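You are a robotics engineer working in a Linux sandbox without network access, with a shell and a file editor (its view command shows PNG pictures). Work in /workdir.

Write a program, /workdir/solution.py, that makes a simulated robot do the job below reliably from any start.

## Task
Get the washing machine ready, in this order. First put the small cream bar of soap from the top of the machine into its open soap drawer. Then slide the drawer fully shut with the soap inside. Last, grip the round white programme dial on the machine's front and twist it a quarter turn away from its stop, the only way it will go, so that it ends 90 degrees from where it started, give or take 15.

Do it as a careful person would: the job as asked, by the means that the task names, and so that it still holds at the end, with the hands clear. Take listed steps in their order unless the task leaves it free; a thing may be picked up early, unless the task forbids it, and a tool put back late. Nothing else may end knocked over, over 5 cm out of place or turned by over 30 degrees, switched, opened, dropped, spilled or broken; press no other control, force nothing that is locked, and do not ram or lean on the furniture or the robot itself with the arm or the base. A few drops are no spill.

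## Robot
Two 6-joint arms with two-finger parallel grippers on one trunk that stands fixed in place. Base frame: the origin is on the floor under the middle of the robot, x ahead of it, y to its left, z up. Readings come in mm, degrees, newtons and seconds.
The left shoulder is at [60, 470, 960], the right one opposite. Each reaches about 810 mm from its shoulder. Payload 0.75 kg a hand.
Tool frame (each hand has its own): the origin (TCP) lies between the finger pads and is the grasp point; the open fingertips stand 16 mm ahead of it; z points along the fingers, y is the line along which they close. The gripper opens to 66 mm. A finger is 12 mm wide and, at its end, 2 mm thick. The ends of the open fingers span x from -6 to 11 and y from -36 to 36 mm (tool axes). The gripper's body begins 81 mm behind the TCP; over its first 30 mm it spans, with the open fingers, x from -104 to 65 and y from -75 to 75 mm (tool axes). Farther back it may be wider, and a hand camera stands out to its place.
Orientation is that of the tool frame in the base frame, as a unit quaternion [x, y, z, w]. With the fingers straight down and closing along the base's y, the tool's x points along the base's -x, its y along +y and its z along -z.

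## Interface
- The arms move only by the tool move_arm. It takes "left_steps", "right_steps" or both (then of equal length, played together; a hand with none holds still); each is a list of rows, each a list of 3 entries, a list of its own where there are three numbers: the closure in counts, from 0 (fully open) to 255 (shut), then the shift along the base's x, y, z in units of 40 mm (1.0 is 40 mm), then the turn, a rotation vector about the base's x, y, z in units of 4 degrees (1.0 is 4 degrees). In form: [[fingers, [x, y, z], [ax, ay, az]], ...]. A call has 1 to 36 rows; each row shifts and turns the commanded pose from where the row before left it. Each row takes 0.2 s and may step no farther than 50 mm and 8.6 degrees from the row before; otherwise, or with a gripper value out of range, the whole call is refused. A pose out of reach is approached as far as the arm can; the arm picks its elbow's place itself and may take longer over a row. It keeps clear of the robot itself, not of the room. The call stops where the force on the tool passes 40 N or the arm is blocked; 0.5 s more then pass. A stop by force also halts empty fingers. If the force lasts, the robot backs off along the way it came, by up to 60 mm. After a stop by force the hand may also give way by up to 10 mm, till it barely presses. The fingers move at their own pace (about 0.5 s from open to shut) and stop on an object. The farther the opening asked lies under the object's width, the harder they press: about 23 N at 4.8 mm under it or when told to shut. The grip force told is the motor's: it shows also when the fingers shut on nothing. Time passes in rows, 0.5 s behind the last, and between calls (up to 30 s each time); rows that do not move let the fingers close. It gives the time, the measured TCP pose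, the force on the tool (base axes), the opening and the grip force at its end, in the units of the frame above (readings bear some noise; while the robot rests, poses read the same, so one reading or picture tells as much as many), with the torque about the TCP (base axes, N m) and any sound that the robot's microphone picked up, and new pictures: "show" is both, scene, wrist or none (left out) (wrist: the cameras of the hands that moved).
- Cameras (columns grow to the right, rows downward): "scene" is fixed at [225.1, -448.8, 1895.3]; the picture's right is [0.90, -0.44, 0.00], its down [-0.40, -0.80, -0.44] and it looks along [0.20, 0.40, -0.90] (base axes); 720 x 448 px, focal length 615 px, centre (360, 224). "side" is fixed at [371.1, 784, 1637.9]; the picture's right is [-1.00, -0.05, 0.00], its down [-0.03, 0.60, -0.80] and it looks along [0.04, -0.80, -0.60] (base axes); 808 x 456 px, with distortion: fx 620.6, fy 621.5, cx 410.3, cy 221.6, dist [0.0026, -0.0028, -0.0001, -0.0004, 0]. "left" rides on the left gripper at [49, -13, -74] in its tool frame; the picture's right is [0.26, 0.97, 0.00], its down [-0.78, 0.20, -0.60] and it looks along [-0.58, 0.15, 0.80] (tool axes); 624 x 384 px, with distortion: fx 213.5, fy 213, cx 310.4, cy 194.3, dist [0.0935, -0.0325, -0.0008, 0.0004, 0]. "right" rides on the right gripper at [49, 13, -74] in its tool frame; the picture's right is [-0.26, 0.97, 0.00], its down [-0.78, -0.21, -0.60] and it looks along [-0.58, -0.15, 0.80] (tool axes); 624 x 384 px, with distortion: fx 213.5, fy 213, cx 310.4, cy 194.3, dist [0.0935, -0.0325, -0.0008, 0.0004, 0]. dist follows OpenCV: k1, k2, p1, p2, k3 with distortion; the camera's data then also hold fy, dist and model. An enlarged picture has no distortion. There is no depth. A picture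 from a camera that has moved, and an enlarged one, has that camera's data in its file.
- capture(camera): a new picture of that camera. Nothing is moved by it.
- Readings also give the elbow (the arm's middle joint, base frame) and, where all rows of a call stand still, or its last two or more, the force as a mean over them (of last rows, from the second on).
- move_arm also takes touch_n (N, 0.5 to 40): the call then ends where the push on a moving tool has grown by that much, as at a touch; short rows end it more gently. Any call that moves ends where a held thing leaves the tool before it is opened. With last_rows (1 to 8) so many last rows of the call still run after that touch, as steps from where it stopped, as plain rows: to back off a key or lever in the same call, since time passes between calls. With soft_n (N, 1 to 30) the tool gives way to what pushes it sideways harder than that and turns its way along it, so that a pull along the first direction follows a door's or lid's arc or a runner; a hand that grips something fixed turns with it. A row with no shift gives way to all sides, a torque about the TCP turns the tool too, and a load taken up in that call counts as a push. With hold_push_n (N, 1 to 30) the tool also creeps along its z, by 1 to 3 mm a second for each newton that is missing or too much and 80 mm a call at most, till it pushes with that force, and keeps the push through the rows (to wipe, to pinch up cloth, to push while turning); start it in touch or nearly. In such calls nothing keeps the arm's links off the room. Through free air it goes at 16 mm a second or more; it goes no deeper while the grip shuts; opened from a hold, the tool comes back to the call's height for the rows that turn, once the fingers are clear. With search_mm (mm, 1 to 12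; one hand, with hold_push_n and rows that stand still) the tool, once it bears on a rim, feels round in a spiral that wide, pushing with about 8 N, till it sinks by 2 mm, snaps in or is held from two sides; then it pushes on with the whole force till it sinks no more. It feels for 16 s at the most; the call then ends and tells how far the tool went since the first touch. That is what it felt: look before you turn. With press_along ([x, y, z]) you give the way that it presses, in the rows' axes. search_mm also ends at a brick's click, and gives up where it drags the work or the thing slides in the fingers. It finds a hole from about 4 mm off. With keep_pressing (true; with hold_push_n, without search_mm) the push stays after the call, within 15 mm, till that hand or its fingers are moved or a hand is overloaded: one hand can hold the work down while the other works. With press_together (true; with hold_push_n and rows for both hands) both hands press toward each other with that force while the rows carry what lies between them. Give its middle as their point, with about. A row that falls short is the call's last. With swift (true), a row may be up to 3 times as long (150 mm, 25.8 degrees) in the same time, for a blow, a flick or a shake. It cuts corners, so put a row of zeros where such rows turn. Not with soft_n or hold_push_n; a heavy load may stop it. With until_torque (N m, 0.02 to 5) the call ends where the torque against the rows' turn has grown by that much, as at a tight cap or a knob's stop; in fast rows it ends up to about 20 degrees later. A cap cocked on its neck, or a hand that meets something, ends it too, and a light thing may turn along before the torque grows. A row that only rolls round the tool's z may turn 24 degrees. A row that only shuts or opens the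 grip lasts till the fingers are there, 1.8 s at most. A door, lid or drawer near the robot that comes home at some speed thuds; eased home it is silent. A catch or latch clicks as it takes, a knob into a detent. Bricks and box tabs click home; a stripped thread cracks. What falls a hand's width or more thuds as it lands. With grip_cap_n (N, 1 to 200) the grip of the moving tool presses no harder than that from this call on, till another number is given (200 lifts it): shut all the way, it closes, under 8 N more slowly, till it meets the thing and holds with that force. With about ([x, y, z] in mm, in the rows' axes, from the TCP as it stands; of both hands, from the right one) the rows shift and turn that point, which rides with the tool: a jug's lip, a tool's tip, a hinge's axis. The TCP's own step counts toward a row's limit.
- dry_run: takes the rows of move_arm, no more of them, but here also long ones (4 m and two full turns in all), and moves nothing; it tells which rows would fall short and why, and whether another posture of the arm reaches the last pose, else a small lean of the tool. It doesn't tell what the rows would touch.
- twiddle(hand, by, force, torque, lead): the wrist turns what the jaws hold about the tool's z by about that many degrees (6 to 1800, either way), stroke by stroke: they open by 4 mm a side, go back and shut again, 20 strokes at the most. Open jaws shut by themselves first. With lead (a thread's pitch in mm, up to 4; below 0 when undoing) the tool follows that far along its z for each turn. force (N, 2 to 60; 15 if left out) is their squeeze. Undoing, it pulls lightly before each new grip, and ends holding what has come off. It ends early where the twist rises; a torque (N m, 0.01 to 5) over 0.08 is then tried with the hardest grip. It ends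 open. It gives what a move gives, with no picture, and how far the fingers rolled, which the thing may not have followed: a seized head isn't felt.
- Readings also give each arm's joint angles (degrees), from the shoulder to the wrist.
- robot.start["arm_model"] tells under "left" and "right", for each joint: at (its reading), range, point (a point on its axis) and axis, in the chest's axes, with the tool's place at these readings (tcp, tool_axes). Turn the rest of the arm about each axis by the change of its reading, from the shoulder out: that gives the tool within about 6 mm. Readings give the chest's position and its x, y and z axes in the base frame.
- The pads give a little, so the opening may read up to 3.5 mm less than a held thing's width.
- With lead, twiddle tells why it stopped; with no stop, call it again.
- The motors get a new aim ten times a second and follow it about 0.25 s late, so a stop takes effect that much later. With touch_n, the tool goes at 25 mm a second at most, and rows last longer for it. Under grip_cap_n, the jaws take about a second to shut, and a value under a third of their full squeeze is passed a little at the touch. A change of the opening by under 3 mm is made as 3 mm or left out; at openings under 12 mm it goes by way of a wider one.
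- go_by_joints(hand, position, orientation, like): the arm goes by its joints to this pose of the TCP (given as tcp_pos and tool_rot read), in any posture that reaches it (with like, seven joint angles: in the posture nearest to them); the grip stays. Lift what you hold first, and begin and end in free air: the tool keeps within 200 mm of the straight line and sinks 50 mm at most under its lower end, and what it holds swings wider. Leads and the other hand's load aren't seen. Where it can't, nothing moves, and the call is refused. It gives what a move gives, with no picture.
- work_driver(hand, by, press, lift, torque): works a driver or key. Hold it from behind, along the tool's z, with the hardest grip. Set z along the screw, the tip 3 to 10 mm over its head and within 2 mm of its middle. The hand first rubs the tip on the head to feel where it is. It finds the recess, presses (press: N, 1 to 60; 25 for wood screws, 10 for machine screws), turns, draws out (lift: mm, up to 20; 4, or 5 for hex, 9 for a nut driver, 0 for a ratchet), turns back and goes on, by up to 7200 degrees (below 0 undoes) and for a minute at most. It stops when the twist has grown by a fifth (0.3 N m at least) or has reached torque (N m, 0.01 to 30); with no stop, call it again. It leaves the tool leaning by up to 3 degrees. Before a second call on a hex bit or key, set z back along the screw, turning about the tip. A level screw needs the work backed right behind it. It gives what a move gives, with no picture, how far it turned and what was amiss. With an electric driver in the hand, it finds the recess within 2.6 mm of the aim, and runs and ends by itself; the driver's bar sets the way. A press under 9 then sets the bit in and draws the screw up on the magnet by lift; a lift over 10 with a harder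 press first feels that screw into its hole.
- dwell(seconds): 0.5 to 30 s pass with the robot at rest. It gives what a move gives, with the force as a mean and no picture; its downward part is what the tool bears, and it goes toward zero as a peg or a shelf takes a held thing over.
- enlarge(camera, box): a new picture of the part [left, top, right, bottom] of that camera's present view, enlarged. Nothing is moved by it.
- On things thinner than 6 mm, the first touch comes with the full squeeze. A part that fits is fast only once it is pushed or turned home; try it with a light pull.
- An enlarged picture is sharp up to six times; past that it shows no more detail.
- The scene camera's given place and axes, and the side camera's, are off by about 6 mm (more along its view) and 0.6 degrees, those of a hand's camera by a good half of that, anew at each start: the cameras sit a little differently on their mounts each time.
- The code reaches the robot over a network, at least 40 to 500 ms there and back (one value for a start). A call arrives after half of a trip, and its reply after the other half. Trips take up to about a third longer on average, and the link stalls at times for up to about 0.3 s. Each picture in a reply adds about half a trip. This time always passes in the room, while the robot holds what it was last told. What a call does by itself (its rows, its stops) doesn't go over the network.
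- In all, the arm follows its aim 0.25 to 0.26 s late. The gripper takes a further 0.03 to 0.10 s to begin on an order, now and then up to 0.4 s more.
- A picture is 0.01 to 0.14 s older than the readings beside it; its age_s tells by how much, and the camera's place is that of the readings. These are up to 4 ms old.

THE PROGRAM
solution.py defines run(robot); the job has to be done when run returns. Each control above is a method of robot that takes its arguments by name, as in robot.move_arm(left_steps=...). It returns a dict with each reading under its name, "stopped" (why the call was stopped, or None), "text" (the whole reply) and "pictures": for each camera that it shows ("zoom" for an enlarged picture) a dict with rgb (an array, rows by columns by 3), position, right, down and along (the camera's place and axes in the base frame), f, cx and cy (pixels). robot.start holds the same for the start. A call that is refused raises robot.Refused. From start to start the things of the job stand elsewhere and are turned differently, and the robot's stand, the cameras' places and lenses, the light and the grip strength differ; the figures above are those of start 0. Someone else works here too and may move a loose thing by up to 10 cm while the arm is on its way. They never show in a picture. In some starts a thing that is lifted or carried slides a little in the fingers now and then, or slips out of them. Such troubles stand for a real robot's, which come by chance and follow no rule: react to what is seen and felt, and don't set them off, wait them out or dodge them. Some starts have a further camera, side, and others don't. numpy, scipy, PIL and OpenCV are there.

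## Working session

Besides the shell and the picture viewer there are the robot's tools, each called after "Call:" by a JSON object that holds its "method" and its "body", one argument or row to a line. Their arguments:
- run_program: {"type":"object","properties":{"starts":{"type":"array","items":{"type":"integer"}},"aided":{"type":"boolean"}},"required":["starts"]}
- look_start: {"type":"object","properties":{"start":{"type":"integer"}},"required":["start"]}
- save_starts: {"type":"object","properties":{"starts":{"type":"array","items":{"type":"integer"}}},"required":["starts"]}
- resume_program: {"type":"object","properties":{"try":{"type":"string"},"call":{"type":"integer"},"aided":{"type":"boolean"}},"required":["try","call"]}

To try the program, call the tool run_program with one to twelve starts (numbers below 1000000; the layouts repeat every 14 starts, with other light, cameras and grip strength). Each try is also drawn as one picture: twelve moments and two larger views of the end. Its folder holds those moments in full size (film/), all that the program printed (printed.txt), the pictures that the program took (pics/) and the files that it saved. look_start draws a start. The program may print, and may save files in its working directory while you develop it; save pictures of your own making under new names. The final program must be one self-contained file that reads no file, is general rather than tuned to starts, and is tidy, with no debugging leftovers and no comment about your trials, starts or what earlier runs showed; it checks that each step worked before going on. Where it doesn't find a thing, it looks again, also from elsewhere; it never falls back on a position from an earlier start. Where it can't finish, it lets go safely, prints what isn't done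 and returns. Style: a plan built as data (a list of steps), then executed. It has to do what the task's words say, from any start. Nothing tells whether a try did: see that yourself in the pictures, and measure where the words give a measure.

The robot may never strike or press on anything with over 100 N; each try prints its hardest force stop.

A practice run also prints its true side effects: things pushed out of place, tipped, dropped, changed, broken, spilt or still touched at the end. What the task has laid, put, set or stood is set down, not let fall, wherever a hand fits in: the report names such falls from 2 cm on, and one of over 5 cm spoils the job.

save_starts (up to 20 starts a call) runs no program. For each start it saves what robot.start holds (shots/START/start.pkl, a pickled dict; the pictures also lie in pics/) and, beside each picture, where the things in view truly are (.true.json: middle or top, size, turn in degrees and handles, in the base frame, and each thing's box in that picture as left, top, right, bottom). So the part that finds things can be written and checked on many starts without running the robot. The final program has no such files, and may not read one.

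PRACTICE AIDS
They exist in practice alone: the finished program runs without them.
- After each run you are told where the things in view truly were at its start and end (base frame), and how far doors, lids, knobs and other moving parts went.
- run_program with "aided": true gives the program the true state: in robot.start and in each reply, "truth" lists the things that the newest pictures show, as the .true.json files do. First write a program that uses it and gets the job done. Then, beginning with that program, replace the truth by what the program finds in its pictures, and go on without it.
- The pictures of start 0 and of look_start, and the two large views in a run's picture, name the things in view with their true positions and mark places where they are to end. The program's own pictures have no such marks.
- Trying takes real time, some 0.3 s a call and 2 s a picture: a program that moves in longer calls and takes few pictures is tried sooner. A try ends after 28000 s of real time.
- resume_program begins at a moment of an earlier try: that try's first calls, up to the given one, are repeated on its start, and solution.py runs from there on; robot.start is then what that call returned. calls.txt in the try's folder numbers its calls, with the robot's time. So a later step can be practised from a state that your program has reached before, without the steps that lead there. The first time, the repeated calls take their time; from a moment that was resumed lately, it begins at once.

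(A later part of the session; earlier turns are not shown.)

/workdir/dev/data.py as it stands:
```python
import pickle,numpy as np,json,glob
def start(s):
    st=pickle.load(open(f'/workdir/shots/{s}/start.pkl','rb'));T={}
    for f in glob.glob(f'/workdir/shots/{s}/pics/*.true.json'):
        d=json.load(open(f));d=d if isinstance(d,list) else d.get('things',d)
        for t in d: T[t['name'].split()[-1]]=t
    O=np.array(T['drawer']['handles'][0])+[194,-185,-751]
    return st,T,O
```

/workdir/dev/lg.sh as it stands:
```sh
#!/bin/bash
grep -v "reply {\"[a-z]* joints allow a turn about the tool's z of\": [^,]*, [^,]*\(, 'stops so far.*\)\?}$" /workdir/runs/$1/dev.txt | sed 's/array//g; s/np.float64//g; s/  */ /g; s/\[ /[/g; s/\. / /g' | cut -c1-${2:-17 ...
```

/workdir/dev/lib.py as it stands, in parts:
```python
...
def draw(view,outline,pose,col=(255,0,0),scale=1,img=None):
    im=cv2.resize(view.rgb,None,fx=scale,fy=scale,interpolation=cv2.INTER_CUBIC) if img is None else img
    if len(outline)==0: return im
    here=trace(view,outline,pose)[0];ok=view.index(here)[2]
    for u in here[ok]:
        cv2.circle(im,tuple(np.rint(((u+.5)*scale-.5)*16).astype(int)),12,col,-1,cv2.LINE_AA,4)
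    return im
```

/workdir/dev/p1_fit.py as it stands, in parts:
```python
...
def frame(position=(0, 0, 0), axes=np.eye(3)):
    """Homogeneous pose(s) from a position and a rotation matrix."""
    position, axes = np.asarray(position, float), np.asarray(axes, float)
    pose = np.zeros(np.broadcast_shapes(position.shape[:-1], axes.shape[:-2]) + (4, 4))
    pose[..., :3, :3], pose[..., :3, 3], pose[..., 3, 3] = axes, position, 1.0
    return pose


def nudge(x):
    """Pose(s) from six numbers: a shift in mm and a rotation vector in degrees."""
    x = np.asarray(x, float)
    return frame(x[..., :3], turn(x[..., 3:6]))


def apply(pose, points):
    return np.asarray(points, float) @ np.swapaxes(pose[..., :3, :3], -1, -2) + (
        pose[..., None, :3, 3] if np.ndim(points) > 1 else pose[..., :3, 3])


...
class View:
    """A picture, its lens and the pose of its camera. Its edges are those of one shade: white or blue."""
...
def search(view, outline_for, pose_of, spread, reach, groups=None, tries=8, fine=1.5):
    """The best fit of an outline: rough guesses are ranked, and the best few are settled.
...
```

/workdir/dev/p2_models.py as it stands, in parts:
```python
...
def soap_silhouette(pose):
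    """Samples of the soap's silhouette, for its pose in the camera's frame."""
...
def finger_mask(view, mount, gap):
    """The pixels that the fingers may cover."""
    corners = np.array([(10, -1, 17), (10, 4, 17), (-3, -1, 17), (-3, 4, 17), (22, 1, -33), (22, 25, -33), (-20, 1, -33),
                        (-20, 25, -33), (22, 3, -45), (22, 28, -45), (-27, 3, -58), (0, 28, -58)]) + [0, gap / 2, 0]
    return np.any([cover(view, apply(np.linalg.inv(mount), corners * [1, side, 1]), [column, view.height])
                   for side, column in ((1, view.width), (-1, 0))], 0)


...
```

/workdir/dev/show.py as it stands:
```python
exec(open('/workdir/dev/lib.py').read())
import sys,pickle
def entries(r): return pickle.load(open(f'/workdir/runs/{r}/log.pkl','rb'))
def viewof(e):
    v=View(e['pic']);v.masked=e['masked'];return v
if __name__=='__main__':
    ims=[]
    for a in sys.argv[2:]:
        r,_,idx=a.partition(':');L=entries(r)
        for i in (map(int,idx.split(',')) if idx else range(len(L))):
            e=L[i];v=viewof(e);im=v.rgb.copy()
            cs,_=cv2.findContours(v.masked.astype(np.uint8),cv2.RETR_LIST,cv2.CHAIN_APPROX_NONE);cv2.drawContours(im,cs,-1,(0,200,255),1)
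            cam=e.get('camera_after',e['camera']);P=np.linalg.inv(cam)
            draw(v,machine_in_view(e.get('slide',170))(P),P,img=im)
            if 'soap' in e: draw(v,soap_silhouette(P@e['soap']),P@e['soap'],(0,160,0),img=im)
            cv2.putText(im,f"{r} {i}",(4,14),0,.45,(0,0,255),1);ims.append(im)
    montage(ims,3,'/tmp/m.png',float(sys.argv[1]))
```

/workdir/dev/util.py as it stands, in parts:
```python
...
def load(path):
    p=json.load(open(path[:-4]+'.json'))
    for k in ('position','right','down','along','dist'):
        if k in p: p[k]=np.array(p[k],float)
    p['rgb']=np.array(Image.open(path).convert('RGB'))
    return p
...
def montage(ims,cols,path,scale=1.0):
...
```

View /tmp/m.png

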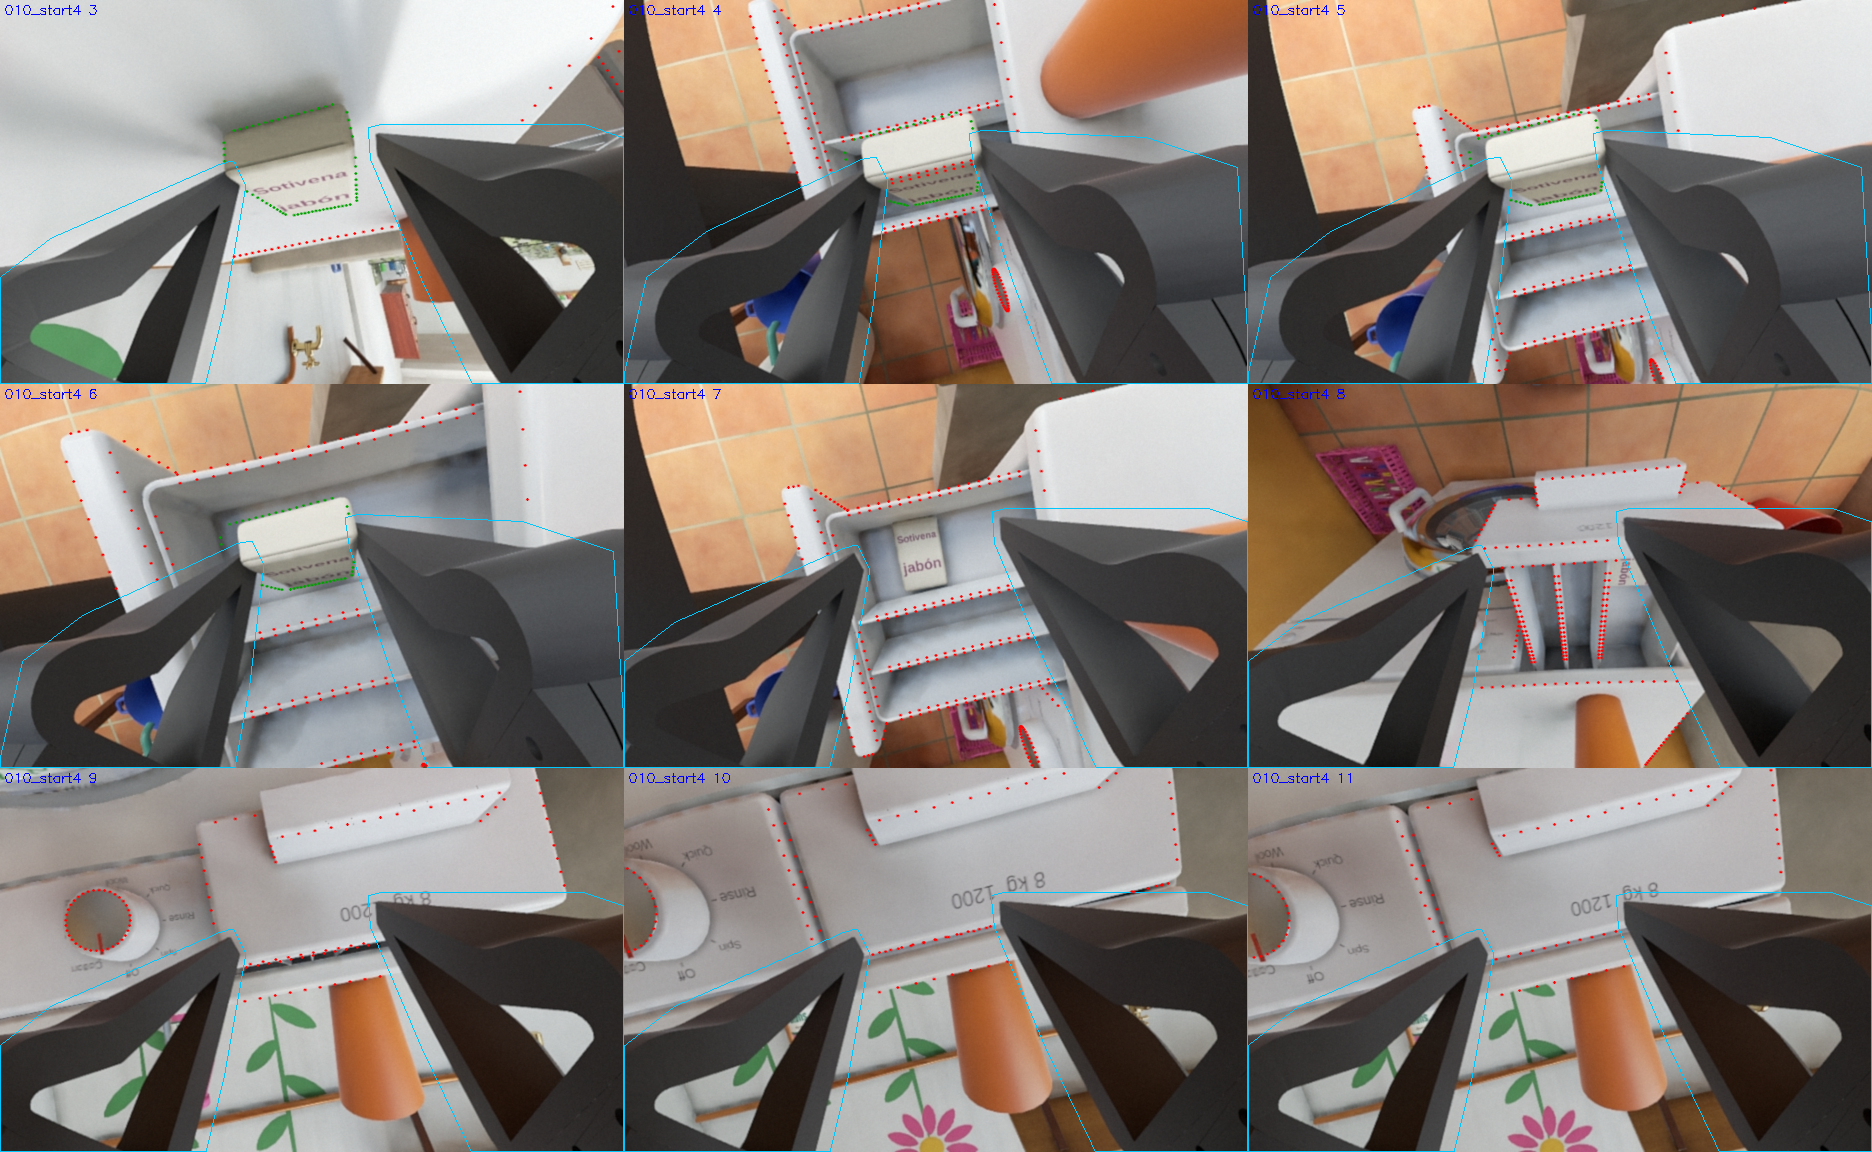

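```bash
cd /workdir/dev; cat lib.py; ./lg.sh 010_start2 200 | sed -n '14,80p'; ./lg.sh 009_start0 200 | tail -32
```

```text
for _f in ('p0_head.py','p1_fit.py','p2_models.py','p3_arm.py','p4_see.py'): exec(open('/workdir/dev/'+_f).read())
from data import *
from util import montage
import time
np.set_printoptions(precision=1,suppress=True,linewidth=200)
def draw(view,outline,pose,col=(255,0,0),scale=1,img=None):
    im=cv2.resize(view.rgb,None,fx=scale,fy=scale,interpolation=cv2.INTER_CUBIC) if img is None else img
    if len(outline)==0: return im
    here=trace(view,outline,pose)[0];ok=view.index(here)[2]
    for u in here[ok]:
        cv2.circle(im,tuple(np.rint(((u+.5)*scale-.5)*16).astype(int)),12,col,-1,cv2.LINE_AA,4)
    return im
 spot (([83.2, -67.4]), (-44.7), ([1.5, 0.4, 0.2])) lastfit 0.92 n 63 true (([85., -72., 860.]), -46.0, 0)
 drive [68.3 -52.6 871.5] err [-0.6 0.7 1.8] 0.5 deg q [32 54 49 -46 69 87.] F [1 2 5.] st 575 t 33.4 
look 3 see_soap_again/close_in hand [67.6 -51.9 873.3] gap 65.9 mount [-0.4 -2.8 6.3]
 spot (([82.9, -65.7]), (-43.6), ([-0.3, 0.1, 0.2])) lastfit 0.82 n 55 true (([85., -72., 860.]), -46.0, 0)
 grip [-7.1 0 21.6] ang 47.5 gap 47.0 33.3
 drive [56.3 -40.4 904.6] err [-0 -0.5 -1.8] 0.6 deg q [33 51 48 -45 73 85.] F [16 10 -5.] st 574 t 40.1 
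 drive [45 0 940.] err [-2.5 -2.2 -2.7] 0.8 deg q [24 35 67 0 47 -4.] F [20 10 -1.] st 538 t 44.2 
 drive [45 15 945.] err [1.4 1.4 -2.4] 1.2 deg q [20 44 49 21 65 132.] F [-25 -7 -4.] st 570 t 51.5 
 drive [-75 130 915.] err [-1.6 -2.8 -4.2] 0.8 deg q [34 34 74 28 50 105.] F [18 12 -2.] st 522 t 55.3 
look 4 look_past_soap/g hand [-76.6 127.2 910.8] gap 47.0 mount [-0.4 -2.8 6.3]
 locate True [11.1 2.8 2.3 1.7 4 -2.7] sup 0.86 n 149
 hold [-7.3 -0.1 20.4] ang 47.8 soap est [-68.5 129.6 897 ] true (([-67., 131., 898.]), -90.0, 74)
 drive [-84.7 215.3 897.1] err [-0 2.9 6.1] 0.8 deg q [43 44 59 21 48 116.] F [-16 -16 -0.] st 552 t 59.4 
 drive [-84.7 215.3 897.1] err [-2.8 -0.4 -4 ] 0.4 deg q [43 44 61 21 47 116.] F [3 4 5.] st 552 t 60.8 
look 5 look_past_soap/g hand [-87.5 214.9 893 ] gap 47.0 mount [-0.4 -2.8 6.3]
 locate True [11.8 1 1.5 1.3 4.1 -2.9] sup 0.80 n 147
 hold [-7.2 0.2 20.5] ang 48.2 soap est [-83.1 218 871.3] true (([-82., 220., 871.]), -90.0, 74)
 drive [-84.7 215.3 839.4] err [-1.1 -0 0.7] 0.2 deg q [45 50 59 14 45 120.] F [-14 -15 2.] st 555 t 64.9 
look 6 look_past_soap/g hand [-85.8 215.3 840.1] gap 47.0 mount [-0.4 -2.8 6.3]
 locate True [11.7 0.6 0.7 1.1 3.8 -3.2] sup 0.76 n 117
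 hold [-6.2 0 21.2] ang 50.3 soap est [-82 218.9 817.9] true (([-80., 219., 818.]), -90.0, 69)
 drive [-84.7 215.3 804.3] err [-1.4 -0 -0 ] 0.5 deg q [45 53 59 14 42 120.] F [-13 -13 3.] st 555 t 69.4 
 drive [-84.7 215.3 897.4] err [-1.3 0.4 -3.7] 0.8 deg q [44 46 57 18 51 119.] F [-2 -0 -8.] st 558 t 74.3 
look 7 stow_soap/run hand [-85.7 215.9 894.6] gap 65.9 mount [-0.4 -2.8 6.3]
 locate True [12.3 1.2 1 1.1 4.2 -3 ] sup 0.77 n 165
 find_slide ((169.0), (0.4897547694721491))
 drawer True 169.0 true 170.0 (([-79., 222., 751.]), -90.0, 0)
 cream 795
 drive [-196 140 886.] err [-1.1 1.9 2.3] 0.8 deg q [55 32 77 -8 65 44.] F [12 15 -3.] st 508 t 82.6 
look 8 shut_drawer/run hand [-197.1 141.9 888.3] gap 65.9 mount [-0.4 -2.8 6.3]
 locate True [15 1.1 -1.4 0.3 2.5 -4.2] sup 0.68 n 186
 find_slide ((165.0), (0.375639444218801))
 drawer True 165.0 true 170.0 (([-79., 222., 751.]), -90.0, 0)
 drive [-192 140 851.] err [-0.6 -1.4 -0.8] 0.4 deg q [54 34 81 -7 59 43.] F [1 3 5.] st 500 t 88.1 
 drive [-192 140 806.] err [1.1 -0.8 0 ] 0.3 deg q [54 39 82 -8 53 44.] F [-1 0 4.] st 494 t 90.4 
 drive [-43 140 806.] err [-3.7 1.9 -3.2] 0.6 deg q [50 46 87 -92 29 115.] F [-11 -11 6.] st 480 t 96.1 
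 drive [-81.7 140 826 ] err [3.8 -2.3 0.9] 0.4 deg q [53 40 94 -91 31 116.] F [10 11 -8.] st 456 t 98.0 
look 9 shut_drawer/run hand [-78.6 136.8 827.3] gap 65.9 mount [-0.4 -2.8 6.3]
 locate True [18.2 -7.9 -1.2 1.7 1.3 -4.2] sup 0.90 n 46
 find_slide ((30.0), (0.290064873916931))
 drawer True 30.0 true 23.5 (([67., 222., 751.]), -90.0, 0)
 drive [-55 140 806.] err [1.6 -1.3 -0.2] 0.2 deg q [52 46 86 -85 30 108.] F [-10 -12 6.] st 482 t 105.0 
 reply {'stopped': 'stopped in row 13 (right hand): the force on the tool passed its limit at 43 N (the readings are from after the stop); the commanded pose is now the measured one', "right joints al
 drive [-9 140 806.] err [-10.9 1.4 -4.6] 1.7 deg q [50 51 82 -103 33 123.] F [4 6 -3.] st 498 t 108.3 stopped in row 13 (right hand): the force on the tool passed its limit at 43 N (the readings are 
 drive [-54.9 140 826 ] err [-0.4 -2.4 -0.3] 0.8 deg q [53 44 90 -102 35 124.] F [11 11 -9.] st 469 t 110.2 
look 10 shut_drawer/run hand [-55.5 137.2 826.2] gap 65.7 mount [-0.4 -2.8 6.3]
 locate False [18.2 -7.9 -1.2 1.7 1.3 -4.2] sup 0.71 n 40
 drawer False 4.947637677246004 true -0.0 (([91., 222., 751.]), -90.0, 0)
 drive [-29.9 140 806 ] err [1.6 0.3 0.3] 0.5 deg q [50 49 84 -105 33 125.] F [-10 -10 8.] st 487 t 116.9 
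 reply {'stopped': 'stopped in row 6 (right hand): the force on the tool passed its limit at 40 N (the readings are from after the stop); the commanded pose is now the measured one', "right joints all
 drive [-3 140 806.] err [-17.4 4.4 -2.2] 1.0 deg q [50 51 82 -105 33 125.] F [6 7 -2.] st 502 t 118.8 stopped in row 6 (right hand): the force on the tool passed its limit at 40 N (the readings are f
 drive [-55.4 140 826 ] err [1.3 -4.8 -3.2] 1.0 deg q [52 44 90 -102 35 124.] F [10 10 -9.] st 469 t 120.7 
look 11 shut_drawer/run hand [-54.4 134.8 823.3] gap 65.9 mount [-0.4 -2.8 6.3]
 locate True [19.6 -14.1 -1.5 2.8 -0 -3.5] sup 0.67 n 41
 find_slide ((2.0), (0.24264525252724756))
 drawer True 2.0 true -0.0 (([91., 222., 751.]), -90.0, 0)
 drive [-27 140 806.] err [-1.4 0.3 0.6] 0.3 deg q [51 50 82 -100 34 120.] F [-10 -11 6.] st 495 t 127.7 
 reply {'stopped': 'stopped in row 6 (right hand): the force on the tool passed its limit at 40 N (the readings are from after the stop); the commanded pose is now the measured one', "right joints all
 drive [5 140 806.] err [-23.5 5 -0.5] 1.0 deg q [51 52 79 -97 33 117.] F [3 5 -1.] st 515 t 129.6 stopped in row 6 (right hand): the force on the tool passed its limit at 40 N (the readings are from 
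 drive [-53.5 140 826 ] err [3.1 -3.3 -1.8] 0.2 deg q [53 45 87 -98 35 119.] F [11 11 -10.] st 477 t 131.5 
look 12 shut_drawer/run hand [-51.5 136.3 824.6] gap 65.8 mount [-0.4 -2.8 6.3]
 locate False [19.6 -14.1 -1.5 2.8 -0 -3.5] sup 0.54 n 34
 drawer False 3.5299101626968366 true -0.0 (([91., 222., 751.]), -90.0, 0)
grasp 73.02685509574133 (55, -4) 595.5268550957413
 drive [155.6 61.1 872.3] err [1 -0.4 0.1] 0.3 deg q [21 66 31 47 50 -65.] F [-31 -12 4.] st 596 t 50.0 
look 5 see_soap/run hand [156.7 60.7 872.4] gap 66.1 mount [1.9 4.7 -6.9]
 soap [172.9 75.9] 55.9 x [0.8 2.1 3.4] sup 0.54 n 65 spots [([163.3, 79.5])] true [172 58 860.] 62.0
gap 47.3 23.6 hold [-0.4 -10.3 23.9]
look 6 run/<module> hand [156 61.3 873.2] gap 47.3 mount [1.9 4.7 -6.9]
 drive [156 61.3 918.2] err [1.8 1.8 0.8] 0.5 deg q [21 67 22 43 56 -58.] F [27 9 -7.] st 601 t 56.5 
look 7 run/<module> hand [157.8 63 919 ] gap 47.3 mount [1.9 4.7 -6.9]
 drive [45 0 950.] err [-15.7 -1.1 -4.2] 3.8 deg q [32 31 72 -3 53 7.] F [19 12 -2.] st 535 t 60.1 
look 8 run/<module> hand [29.3 -1.1 945.8] gap 47.3 mount [1.9 4.7 -6.9]
 drive [45 20 950.] err [-1.2 -0.6 -14.2] 1.8 deg q [29 38 61 12 59 149.] F [-21 -10 -3.] st 554 t 66.5 
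 drive [-75 115 925.] err [2.3 2.8 8.8] 2.1 deg q [44 30 75 11 51 128.] F [19 17 -1.] st 515 t 68.8 
look 9 run/<module> hand [-72.7 117.8 933.8] gap 47.3 mount [1.9 4.7 -6.9]
 locate True [-2.9 0.8 5.1 2.9 -2.9 1.2] sup 0.75 n 215
 drive [-88 221 905.] err [-2 -3.2 -7.7] 1.1 deg q [52 52 41 8 67 139.] F [-20 -27 -4.] st 587 t 72.4 
 drive [-88 221 905.] err [0.4 -0.5 -1.6] 0.2 deg q [52 52 40 8 67 139.] F [0 0 1.] st 587 t 73.7 
look 10 run/<module> hand [-87.6 220.5 903.4] gap 47.3 mount [1.9 4.7 -6.9]
 locate True [-5.1 2.8 5.4 3.6 -2.2 1.7] sup 0.88 n 190
corners [-32.1 -7.9 -62.9] [19.5 26.7 16.1] 795.9082705046179
 drive [-88 221 850.] err [1.2 0.3 -0.4] 0.1 deg q [52 55 45 7 59 139.] F [4 4 6.] st 578 t 76.9 
look 11 run/<module> hand [-86.8 221.3 849.6] gap 47.3 mount [1.9 4.7 -6.9]
 locate True [-4.7 2.7 4.8 3.5 -2.4 1.6] sup 0.81 n 151
 drive [-88 221 795.9] err [0.8 2.6 7.1] 1.1 deg q [52 58 48 9 52 137.] F [3 2 10.] st 574 t 80.7 
look 12 run/<module> hand [-87.2 223.6 803 ] gap 47.3 mount [1.9 4.7 -6.9]
 locate True [-2.5 2.4 5.3 3.8 -1.7 1 ] sup 0.61 n 83
 drive [-88 221 795.9] err [4.4 1.5 6.3] 1.2 deg q [52 58 49 8 51 138.] F [-4 -6 11.] st 573 t 83.3 
before release [-83.8 222.3 802.2] {'name': 'guest soap', 'centre': [445.0, 66.0, 783.0], 'size': [48.0, 75.0, 20.0], 'yaw': -1.0, 'tilt': 83, 'foot_top_z': [741.0, 824.0]}
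look 13 run/<module> hand [-85.8 220.9 797 ] gap 57.6 mount [1.9 4.7 -6.9]
 drive [-88 221 890.] err [-2.6 -0.1 -1.7] 0.6 deg q [52 52 43 6 65 139.] F [22 30 -1.] st 583 t 90.8 
look 14 run/<module> hand [-90.7 220.9 889.6] gap 66.1 mount [1.9 4.7 -6.9]
 locate True [-0.7 3.2 4.9 3.5 -1.3 1.1] sup 0.70 n 218
after {'name': 'guest soap', 'centre': [436.0, 63.0, 778.0], 'size': [48.0, 75.0, 20.0], 'yaw': -1.0, 'tilt': 90, 'foot_top_z': [741.0, 816.0]} [526 -165 0.]
```

```bash
cd /workdir/dev; cat > t8.py <<'E'
exec(open('show.py').read().split("if __name__")[0])
ims=[]
for r,idx,hold0 in (('010_start4',(4,5,6),(-8.7,21.7,54.4)),('010_start2',(4,5,6),(-7.1,21.6,47.5))):
    L=entries(r);O=np.array(L[0]['truth']['drawer']['handles'][0])+[194,-185,-751]
    a=np.radians(hold0[2]);along=np.array([-np.sin(a),0,np.cos(a)])
    hold=frame([hold0[0],0,hold0[1]],np.column_stack([along,[0,1,0],np.cross(along,[0,1,0])]))
    for i in idx:
        e=L[i];v=View(e['pic']);v.masked=finger_mask(v,e['mount'],e['gap'])
        hand=e['camera_after']@np.linalg.inv(e['mount'])
        true=apply(np.linalg.inv(hand),np.array(e['truth']['soap']['centre'])-O)
        for sp,tr in (([4,1,4,1,6,1],8),([9,1,9,1,12,1],16)):
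            t=time.time()
            f=search(v.blue,soap_silhouette,lambda x:np.linalg.inv(e['mount'])@nudge(x)@hold,sp,8,tries=tr)
            h=e['mount']@f.pose
            print(r,i,sp,h[:3,3],'ang %.1f'%np.degrees(np.arccos(h[2,0])),'sup %.2f n %d merit %.1f'%(f.support,f.count,f.merit),'true',true,e['truth']['soap']['tilt'],'%.1fs'%(time.time()-t))
        im=draw(v,soap_silhouette(f.pose),f.pose,(255,0,0),3)
        ims.append(im[250:750,550:1250])
montage(ims,3,'/tmp/m.png',0.9)
E
python3 t8.py
```

```text
010_start4 4 [4, 1, 4, 1, 6, 1] [-8.4 -0.2 23.5] ang 44.8 sup 0.74 n 44 merit 17.6 true [-11.6   1.1  32.1] 74 0.4s
010_start4 4 [9, 1, 9, 1, 12, 1] [-13.2   0.1  33.2] ang 48.3 sup 0.89 n 47 merit 26.7 true [-11.6   1.1  32.1] 74 0.3s
010_start4 5 [4, 1, 4, 1, 6, 1] [-11.1   0.9  30.6] ang 47.8 sup 0.73 n 46 merit 16.0 true [-12.4   1.6  33.1] 75 0.3s
010_start4 5 [9, 1, 9, 1, 12, 1] [-12.2   0.3  32.7] ang 48.3 sup 0.82 n 48 merit 23.7 true [-12.4   1.6  33.1] 75 0.3s
010_start4 6 [4, 1, 4, 1, 6, 1] [-8.4 -0.3 23.7] ang 44.6 sup 0.74 n 44 merit 17.6 true [-12.    0.9  32.4] 69 0.3s
010_start4 6 [9, 1, 9, 1, 12, 1] [-13.1   0.7  33.4] ang 48.0 sup 0.90 n 46 merit 26.1 true [-12.    0.9  32.4] 69 0.2s
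010_start2 4 [4, 1, 4, 1, 6, 1] [-7.2 -0.1 20.4] ang 47.8 sup 0.96 n 46 merit 30.1 true [-6.9  1.1 20.2] 74 0.3s
010_start2 4 [9, 1, 9, 1, 12, 1] [-7.2 -0.  20.3] ang 47.8 sup 0.96 n 46 merit 30.1 true [-6.9  1.1 20.2] 74 0.3s
010_start2 5 [4, 1, 4, 1, 6, 1] [-7.3  0.3 20.7] ang 48.3 sup 0.84 n 46 merit 24.9 true [-6.9  0.8 21.6] 74 0.3s
010_start2 5 [9, 1, 9, 1, 12, 1] [-7.3  0.3 20.7] ang 48.3 sup 0.85 n 46 merit 25.2 true [-6.9  0.8 21.6] 74 0.3s
010_start2 6 [4, 1, 4, 1, 6, 1] [-6.2 -0.1 21.3] ang 50.3 sup 0.73 n 50 merit 21.3 true [-7.7  1.5 21. ] 69 0.3s
010_start2 6 [9, 1, 9, 1, 12, 1] [-6.2 -0.1 21.3] ang 50.4 sup 0.74 n 50 merit 21.7 true [-7.7  1.5 21. ] 69 0.3s
```

View /tmp/m.png

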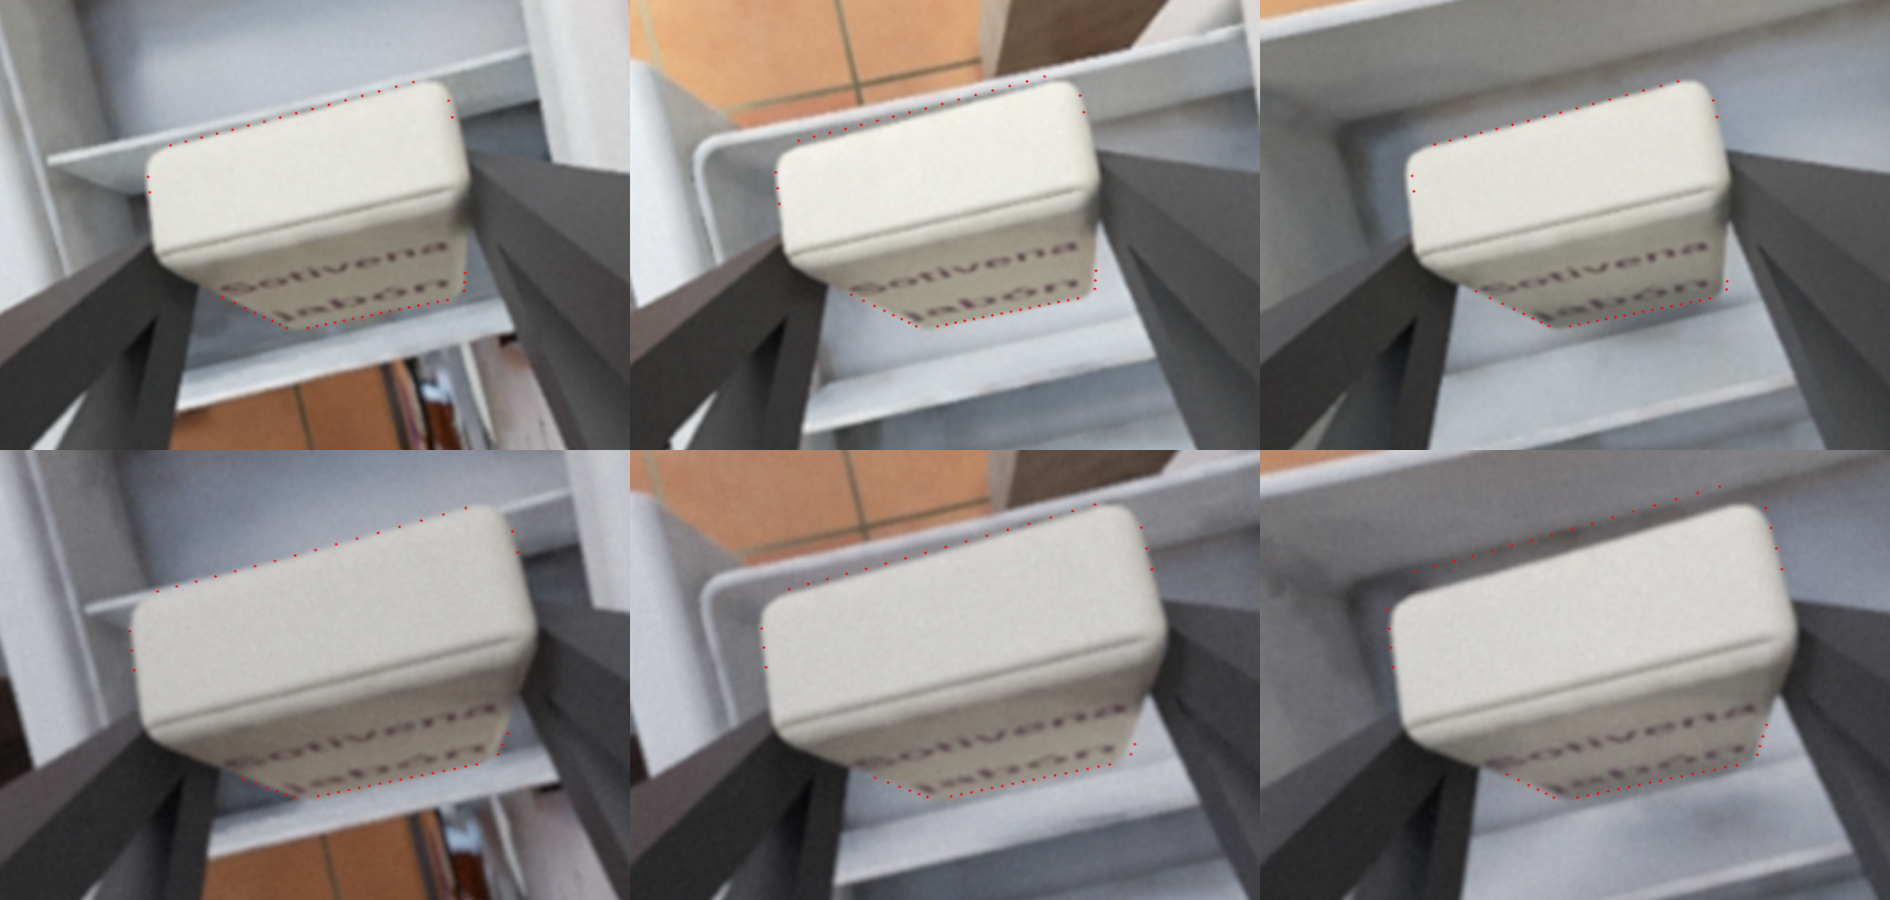

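```bash
cd /workdir/dev; python3 - <<'E'
import glob,json
for s in range(20):
    f=sorted(glob.glob(f'/workdir/shots/{s}/**/*scene*.true.json',recursive=True))
    T=json.load(open(f[0]))
    T=T if isinstance(T,list) else T.get('things',T)
    print(s,[{k:v for k,v in t.items() if k not in('box','name','size')} for t in T if 'dial' in t['name']], [ (t['name'],t['centre']) for t in T if 'soap' in t['name'] and 'drawer' not in t['name']])
E
cat /workdir/runs/010_start4/calls.txt | tail -30 | cut -c1-200
```

```text
0 [{'centre': [516.0, -165.0, 776.0], 'handles': [[514.0, -165.0, 776.0]], 'moves': 'turns', 'axis': [1.0, 0.0, 0.0], 'pivot': [526.0, -165.0, 776.0], 'now': 0.0, 'shut_open': [0.0, 315.0]}] [('guest soap', [683.0, -202.0, 860.0])]
1 [{'centre': [466.0, -165.0, 776.0], 'handles': [[464.0, -165.0, 776.0]], 'moves': 'turns', 'axis': [1.0, 0.0, 0.0], 'pivot': [476.0, -165.0, 776.0], 'now': 0.0, 'shut_open': [0.0, 315.0]}] [('guest soap', [726.0, -195.0, 860.0])]
2 [{'centre': [566.0, -215.0, 776.0], 'handles': [[564.0, -215.0, 776.0]], 'moves': 'turns', 'axis': [1.0, 0.0, 0.0], 'pivot': [576.0, -215.0, 776.0], 'now': 0.0, 'shut_open': [0.0, 315.0]}] [('guest soap', [661.0, -287.0, 860.0])]
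3 [{'centre': [516.0, -165.0, 776.0], 'handles': [[514.0, -165.0, 776.0]], 'moves': 'turns', 'axis': [1.0, 0.0, 0.0], 'pivot': [526.0, -165.0, 776.0], 'now': 0.0, 'shut_open': [0.0, 315.0]}] [('guest soap', [636.0, -283.0, 860.0])]
4 [{'centre': [466.0, -165.0, 776.0], 'handles': [[464.0, -165.0, 776.0]], 'moves': 'turns', 'axis': [1.0, 0.0, 0.0], 'pivot': [476.0, -165.0, 776.0], 'now': 0.0, 'shut_open': [0.0, 315.0]}] [('guest soap', [590.0, -266.0, 860.0])]
5 [{'centre': [466.0, -165.0, 776.0], 'handles': [[464.0, -165.0, 776.0]], 'moves': 'turns', 'axis': [1.0, 0.0, 0.0], 'pivot': [476.0, -165.0, 776.0], 'now': 0.0, 'shut_open': [0.0, 315.0]}] [('guest soap', [644.0, -184.0, 860.0])]
6 [{'centre': [466.0, -165.0, 776.0], 'handles': [[464.0, -165.0, 776.0]], 'moves': 'turns', 'axis': [1.0, 0.0, 0.0], 'pivot': [476.0, -165.0, 776.0], 'now': 0.0, 'shut_open': [0.0, 315.0]}] [('guest soap', [571.0, -103.0, 860.0])]
7 [{'centre': [516.0, -165.0, 776.0], 'handles': [[514.0, -165.0, 776.0]], 'moves': 'turns', 'axis': [1.0, 0.0, 0.0], 'pivot': [526.0, -165.0, 776.0], 'now': 0.0, 'shut_open': [0.0, 315.0]}] [('guest soap', [705.0, -247.0, 860.0])]
8 [{'centre': [466.0, -165.0, 776.0], 'handles': [[464.0, -165.0, 776.0]], 'moves': 'turns', 'axis': [1.0, 0.0, 0.0], 'pivot': [476.0, -165.0, 776.0], 'now': 0.0, 'shut_open': [0.0, 315.0]}] [('guest soap', [623.0, -332.0, 860.0])]
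9 [{'centre': [516.0, -165.0, 776.0], 'handles': [[514.0, -165.0, 776.0]], 'moves': 'turns', 'axis': [1.0, 0.0, 0.0], 'pivot': [526.0, -165.0, 776.0], 'now': 0.0, 'shut_open': [0.0, 315.0]}] [('guest soap', [643.0, -168.0, 860.0])]
10 [{'centre': [516.0, -165.0, 776.0], 'handles': [[514.0, -165.0, 776.0]], 'moves': 'turns', 'axis': [1.0, 0.0, 0.0], 'pivot': [526.0, -165.0, 776.0], 'now': 0.0, 'shut_open': [0.0, 315.0]}] [('guest soap', [612.0, -296.0, 860.0])]
11 [{'centre': [466.0, -215.0, 776.0], 'handles': [[464.0, -215.0, 776.0]], 'moves': 'turns', 'axis': [1.0, 0.0, 0.0], 'pivot': [476.0, -215.0, 776.0], 'now': 0.0, 'shut_open': [0.0, 315.0]}] [('guest soap', [609.0, -338.0, 860.0])]
12 [{'centre': [516.0, -215.0, 776.0], 'handles': [[514.0, -215.0, 776.0]], 'moves': 'turns', 'axis': [1.0, 0.0, 0.0], 'pivot': [526.0, -215.0, 776.0], 'now': 0.0, 'shut_open': [0.0, 315.0]}] [('guest soap', [619.0, -231.0, 860.0])]
13 [{'centre': [516.0, -165.0, 776.0], 'handles': [[514.0, -165.0, 776.0]], 'moves': 'turns', 'axis': [1.0, 0.0, 0.0], 'pivot': [526.0, -165.0, 776.0], 'now': 0.0, 'shut_open': [0.0, 315.0]}] [('guest soap', [614.0, -126.0, 860.0])]
14 [{'centre': [516.0, -165.0, 776.0], 'handles': [[514.0, -165.0, 776.0]], 'moves': 'turns', 'axis': [1.0, 0.0, 0.0], 'pivot': [526.0, -165.0, 776.0], 'now': 0.0, 'shut_open': [0.0, 315.0]}] [('guest soap', [683.0, -202.0, 860.0])]
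15 [{'centre': [466.0, -165.0, 776.0], 'handles': [[464.0, -165.0, 776.0]], 'moves': 'turns', 'axis': [1.0, 0.0, 0.0], 'pivot': [476.0, -165.0, 776.0], 'now': 0.0, 'shut_open': [0.0, 315.0]}] [('guest soap', [726.0, -195.0, 860.0])]
16 [{'centre': [566.0, -215.0, 776.0], 'handles': [[564.0, -215.0, 776.0]], 'moves': 'turns', 'axis': [1.0, 0.0, 0.0], 'pivot': [576.0, -215.0, 776.0], 'now': 0.0, 'shut_open': [0.0, 315.0]}] [('guest soap', [661.0, -287.0, 860.0])]
17 [{'centre': [516.0, -165.0, 776.0], 'handles': [[514.0, -165.0, 776.0]], 'moves': 'turns', 'axis': [1.0, 0.0, 0.0], 'pivot': [526.0, -165.0, 776.0], 'now': 0.0, 'shut_open': [0.0, 315.0]}] [('guest soap', [636.0, -283.0, 860.0])]
18 [{'centre': [466.0, -165.0, 776.0], 'handles': [[464.0, -165.0, 776.0]], 'moves': 'turns', 'axis': [1.0, 0.0, 0.0], 'pivot': [476.0, -165.0, 776.0], 'now': 0.0, 'shut_open': [0.0, 315.0]}] [('guest soap', [590.0, -266.0, 860.0])]
19 [{'centre': [466.0, -165.0, 776.0], 'handles': [[464.0, -165.0, 776.0]], 'moves': 'turns', 'axis': [1.0, 0.0, 0.0], 'pivot': [476.0, -165.0, 776.0], 'now': 0.0, 'shut_open': [0.0, 315.0]}] [('guest soap', [644.0, -184.0, 860.0])]
49 101.7 s move_arm
50 103.3 s move_arm
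51 105.5 s move_arm
52 107.1 s move_arm
53 108.5 s move_arm
54 110.0 s move_arm
55 110.1 s capture
56 112.2 s move_arm
57 113.8 s move_arm
58 116.0 s move_arm
59 117.5 s move_arm
60 119.1 s move_arm
61 119.2 s capture
62 121.4 s move_arm
63 128.2 s move_arm
64 129.4 s move_arm
65 129.5 s capture
66 132.1 s move_arm
67 132.1 s capture
68 134.5 s move_arm
69 136.3 s move_arm
70 137.5 s move_arm
71 138.8 s move_arm
72 139.8 s move_arm
73 146.1 s move_arm
74 147.4 s move_arm
75 149.4 s move_arm
76 153.8 s move_arm
77 153.9 s capture
78 159.1 s move_arm
```

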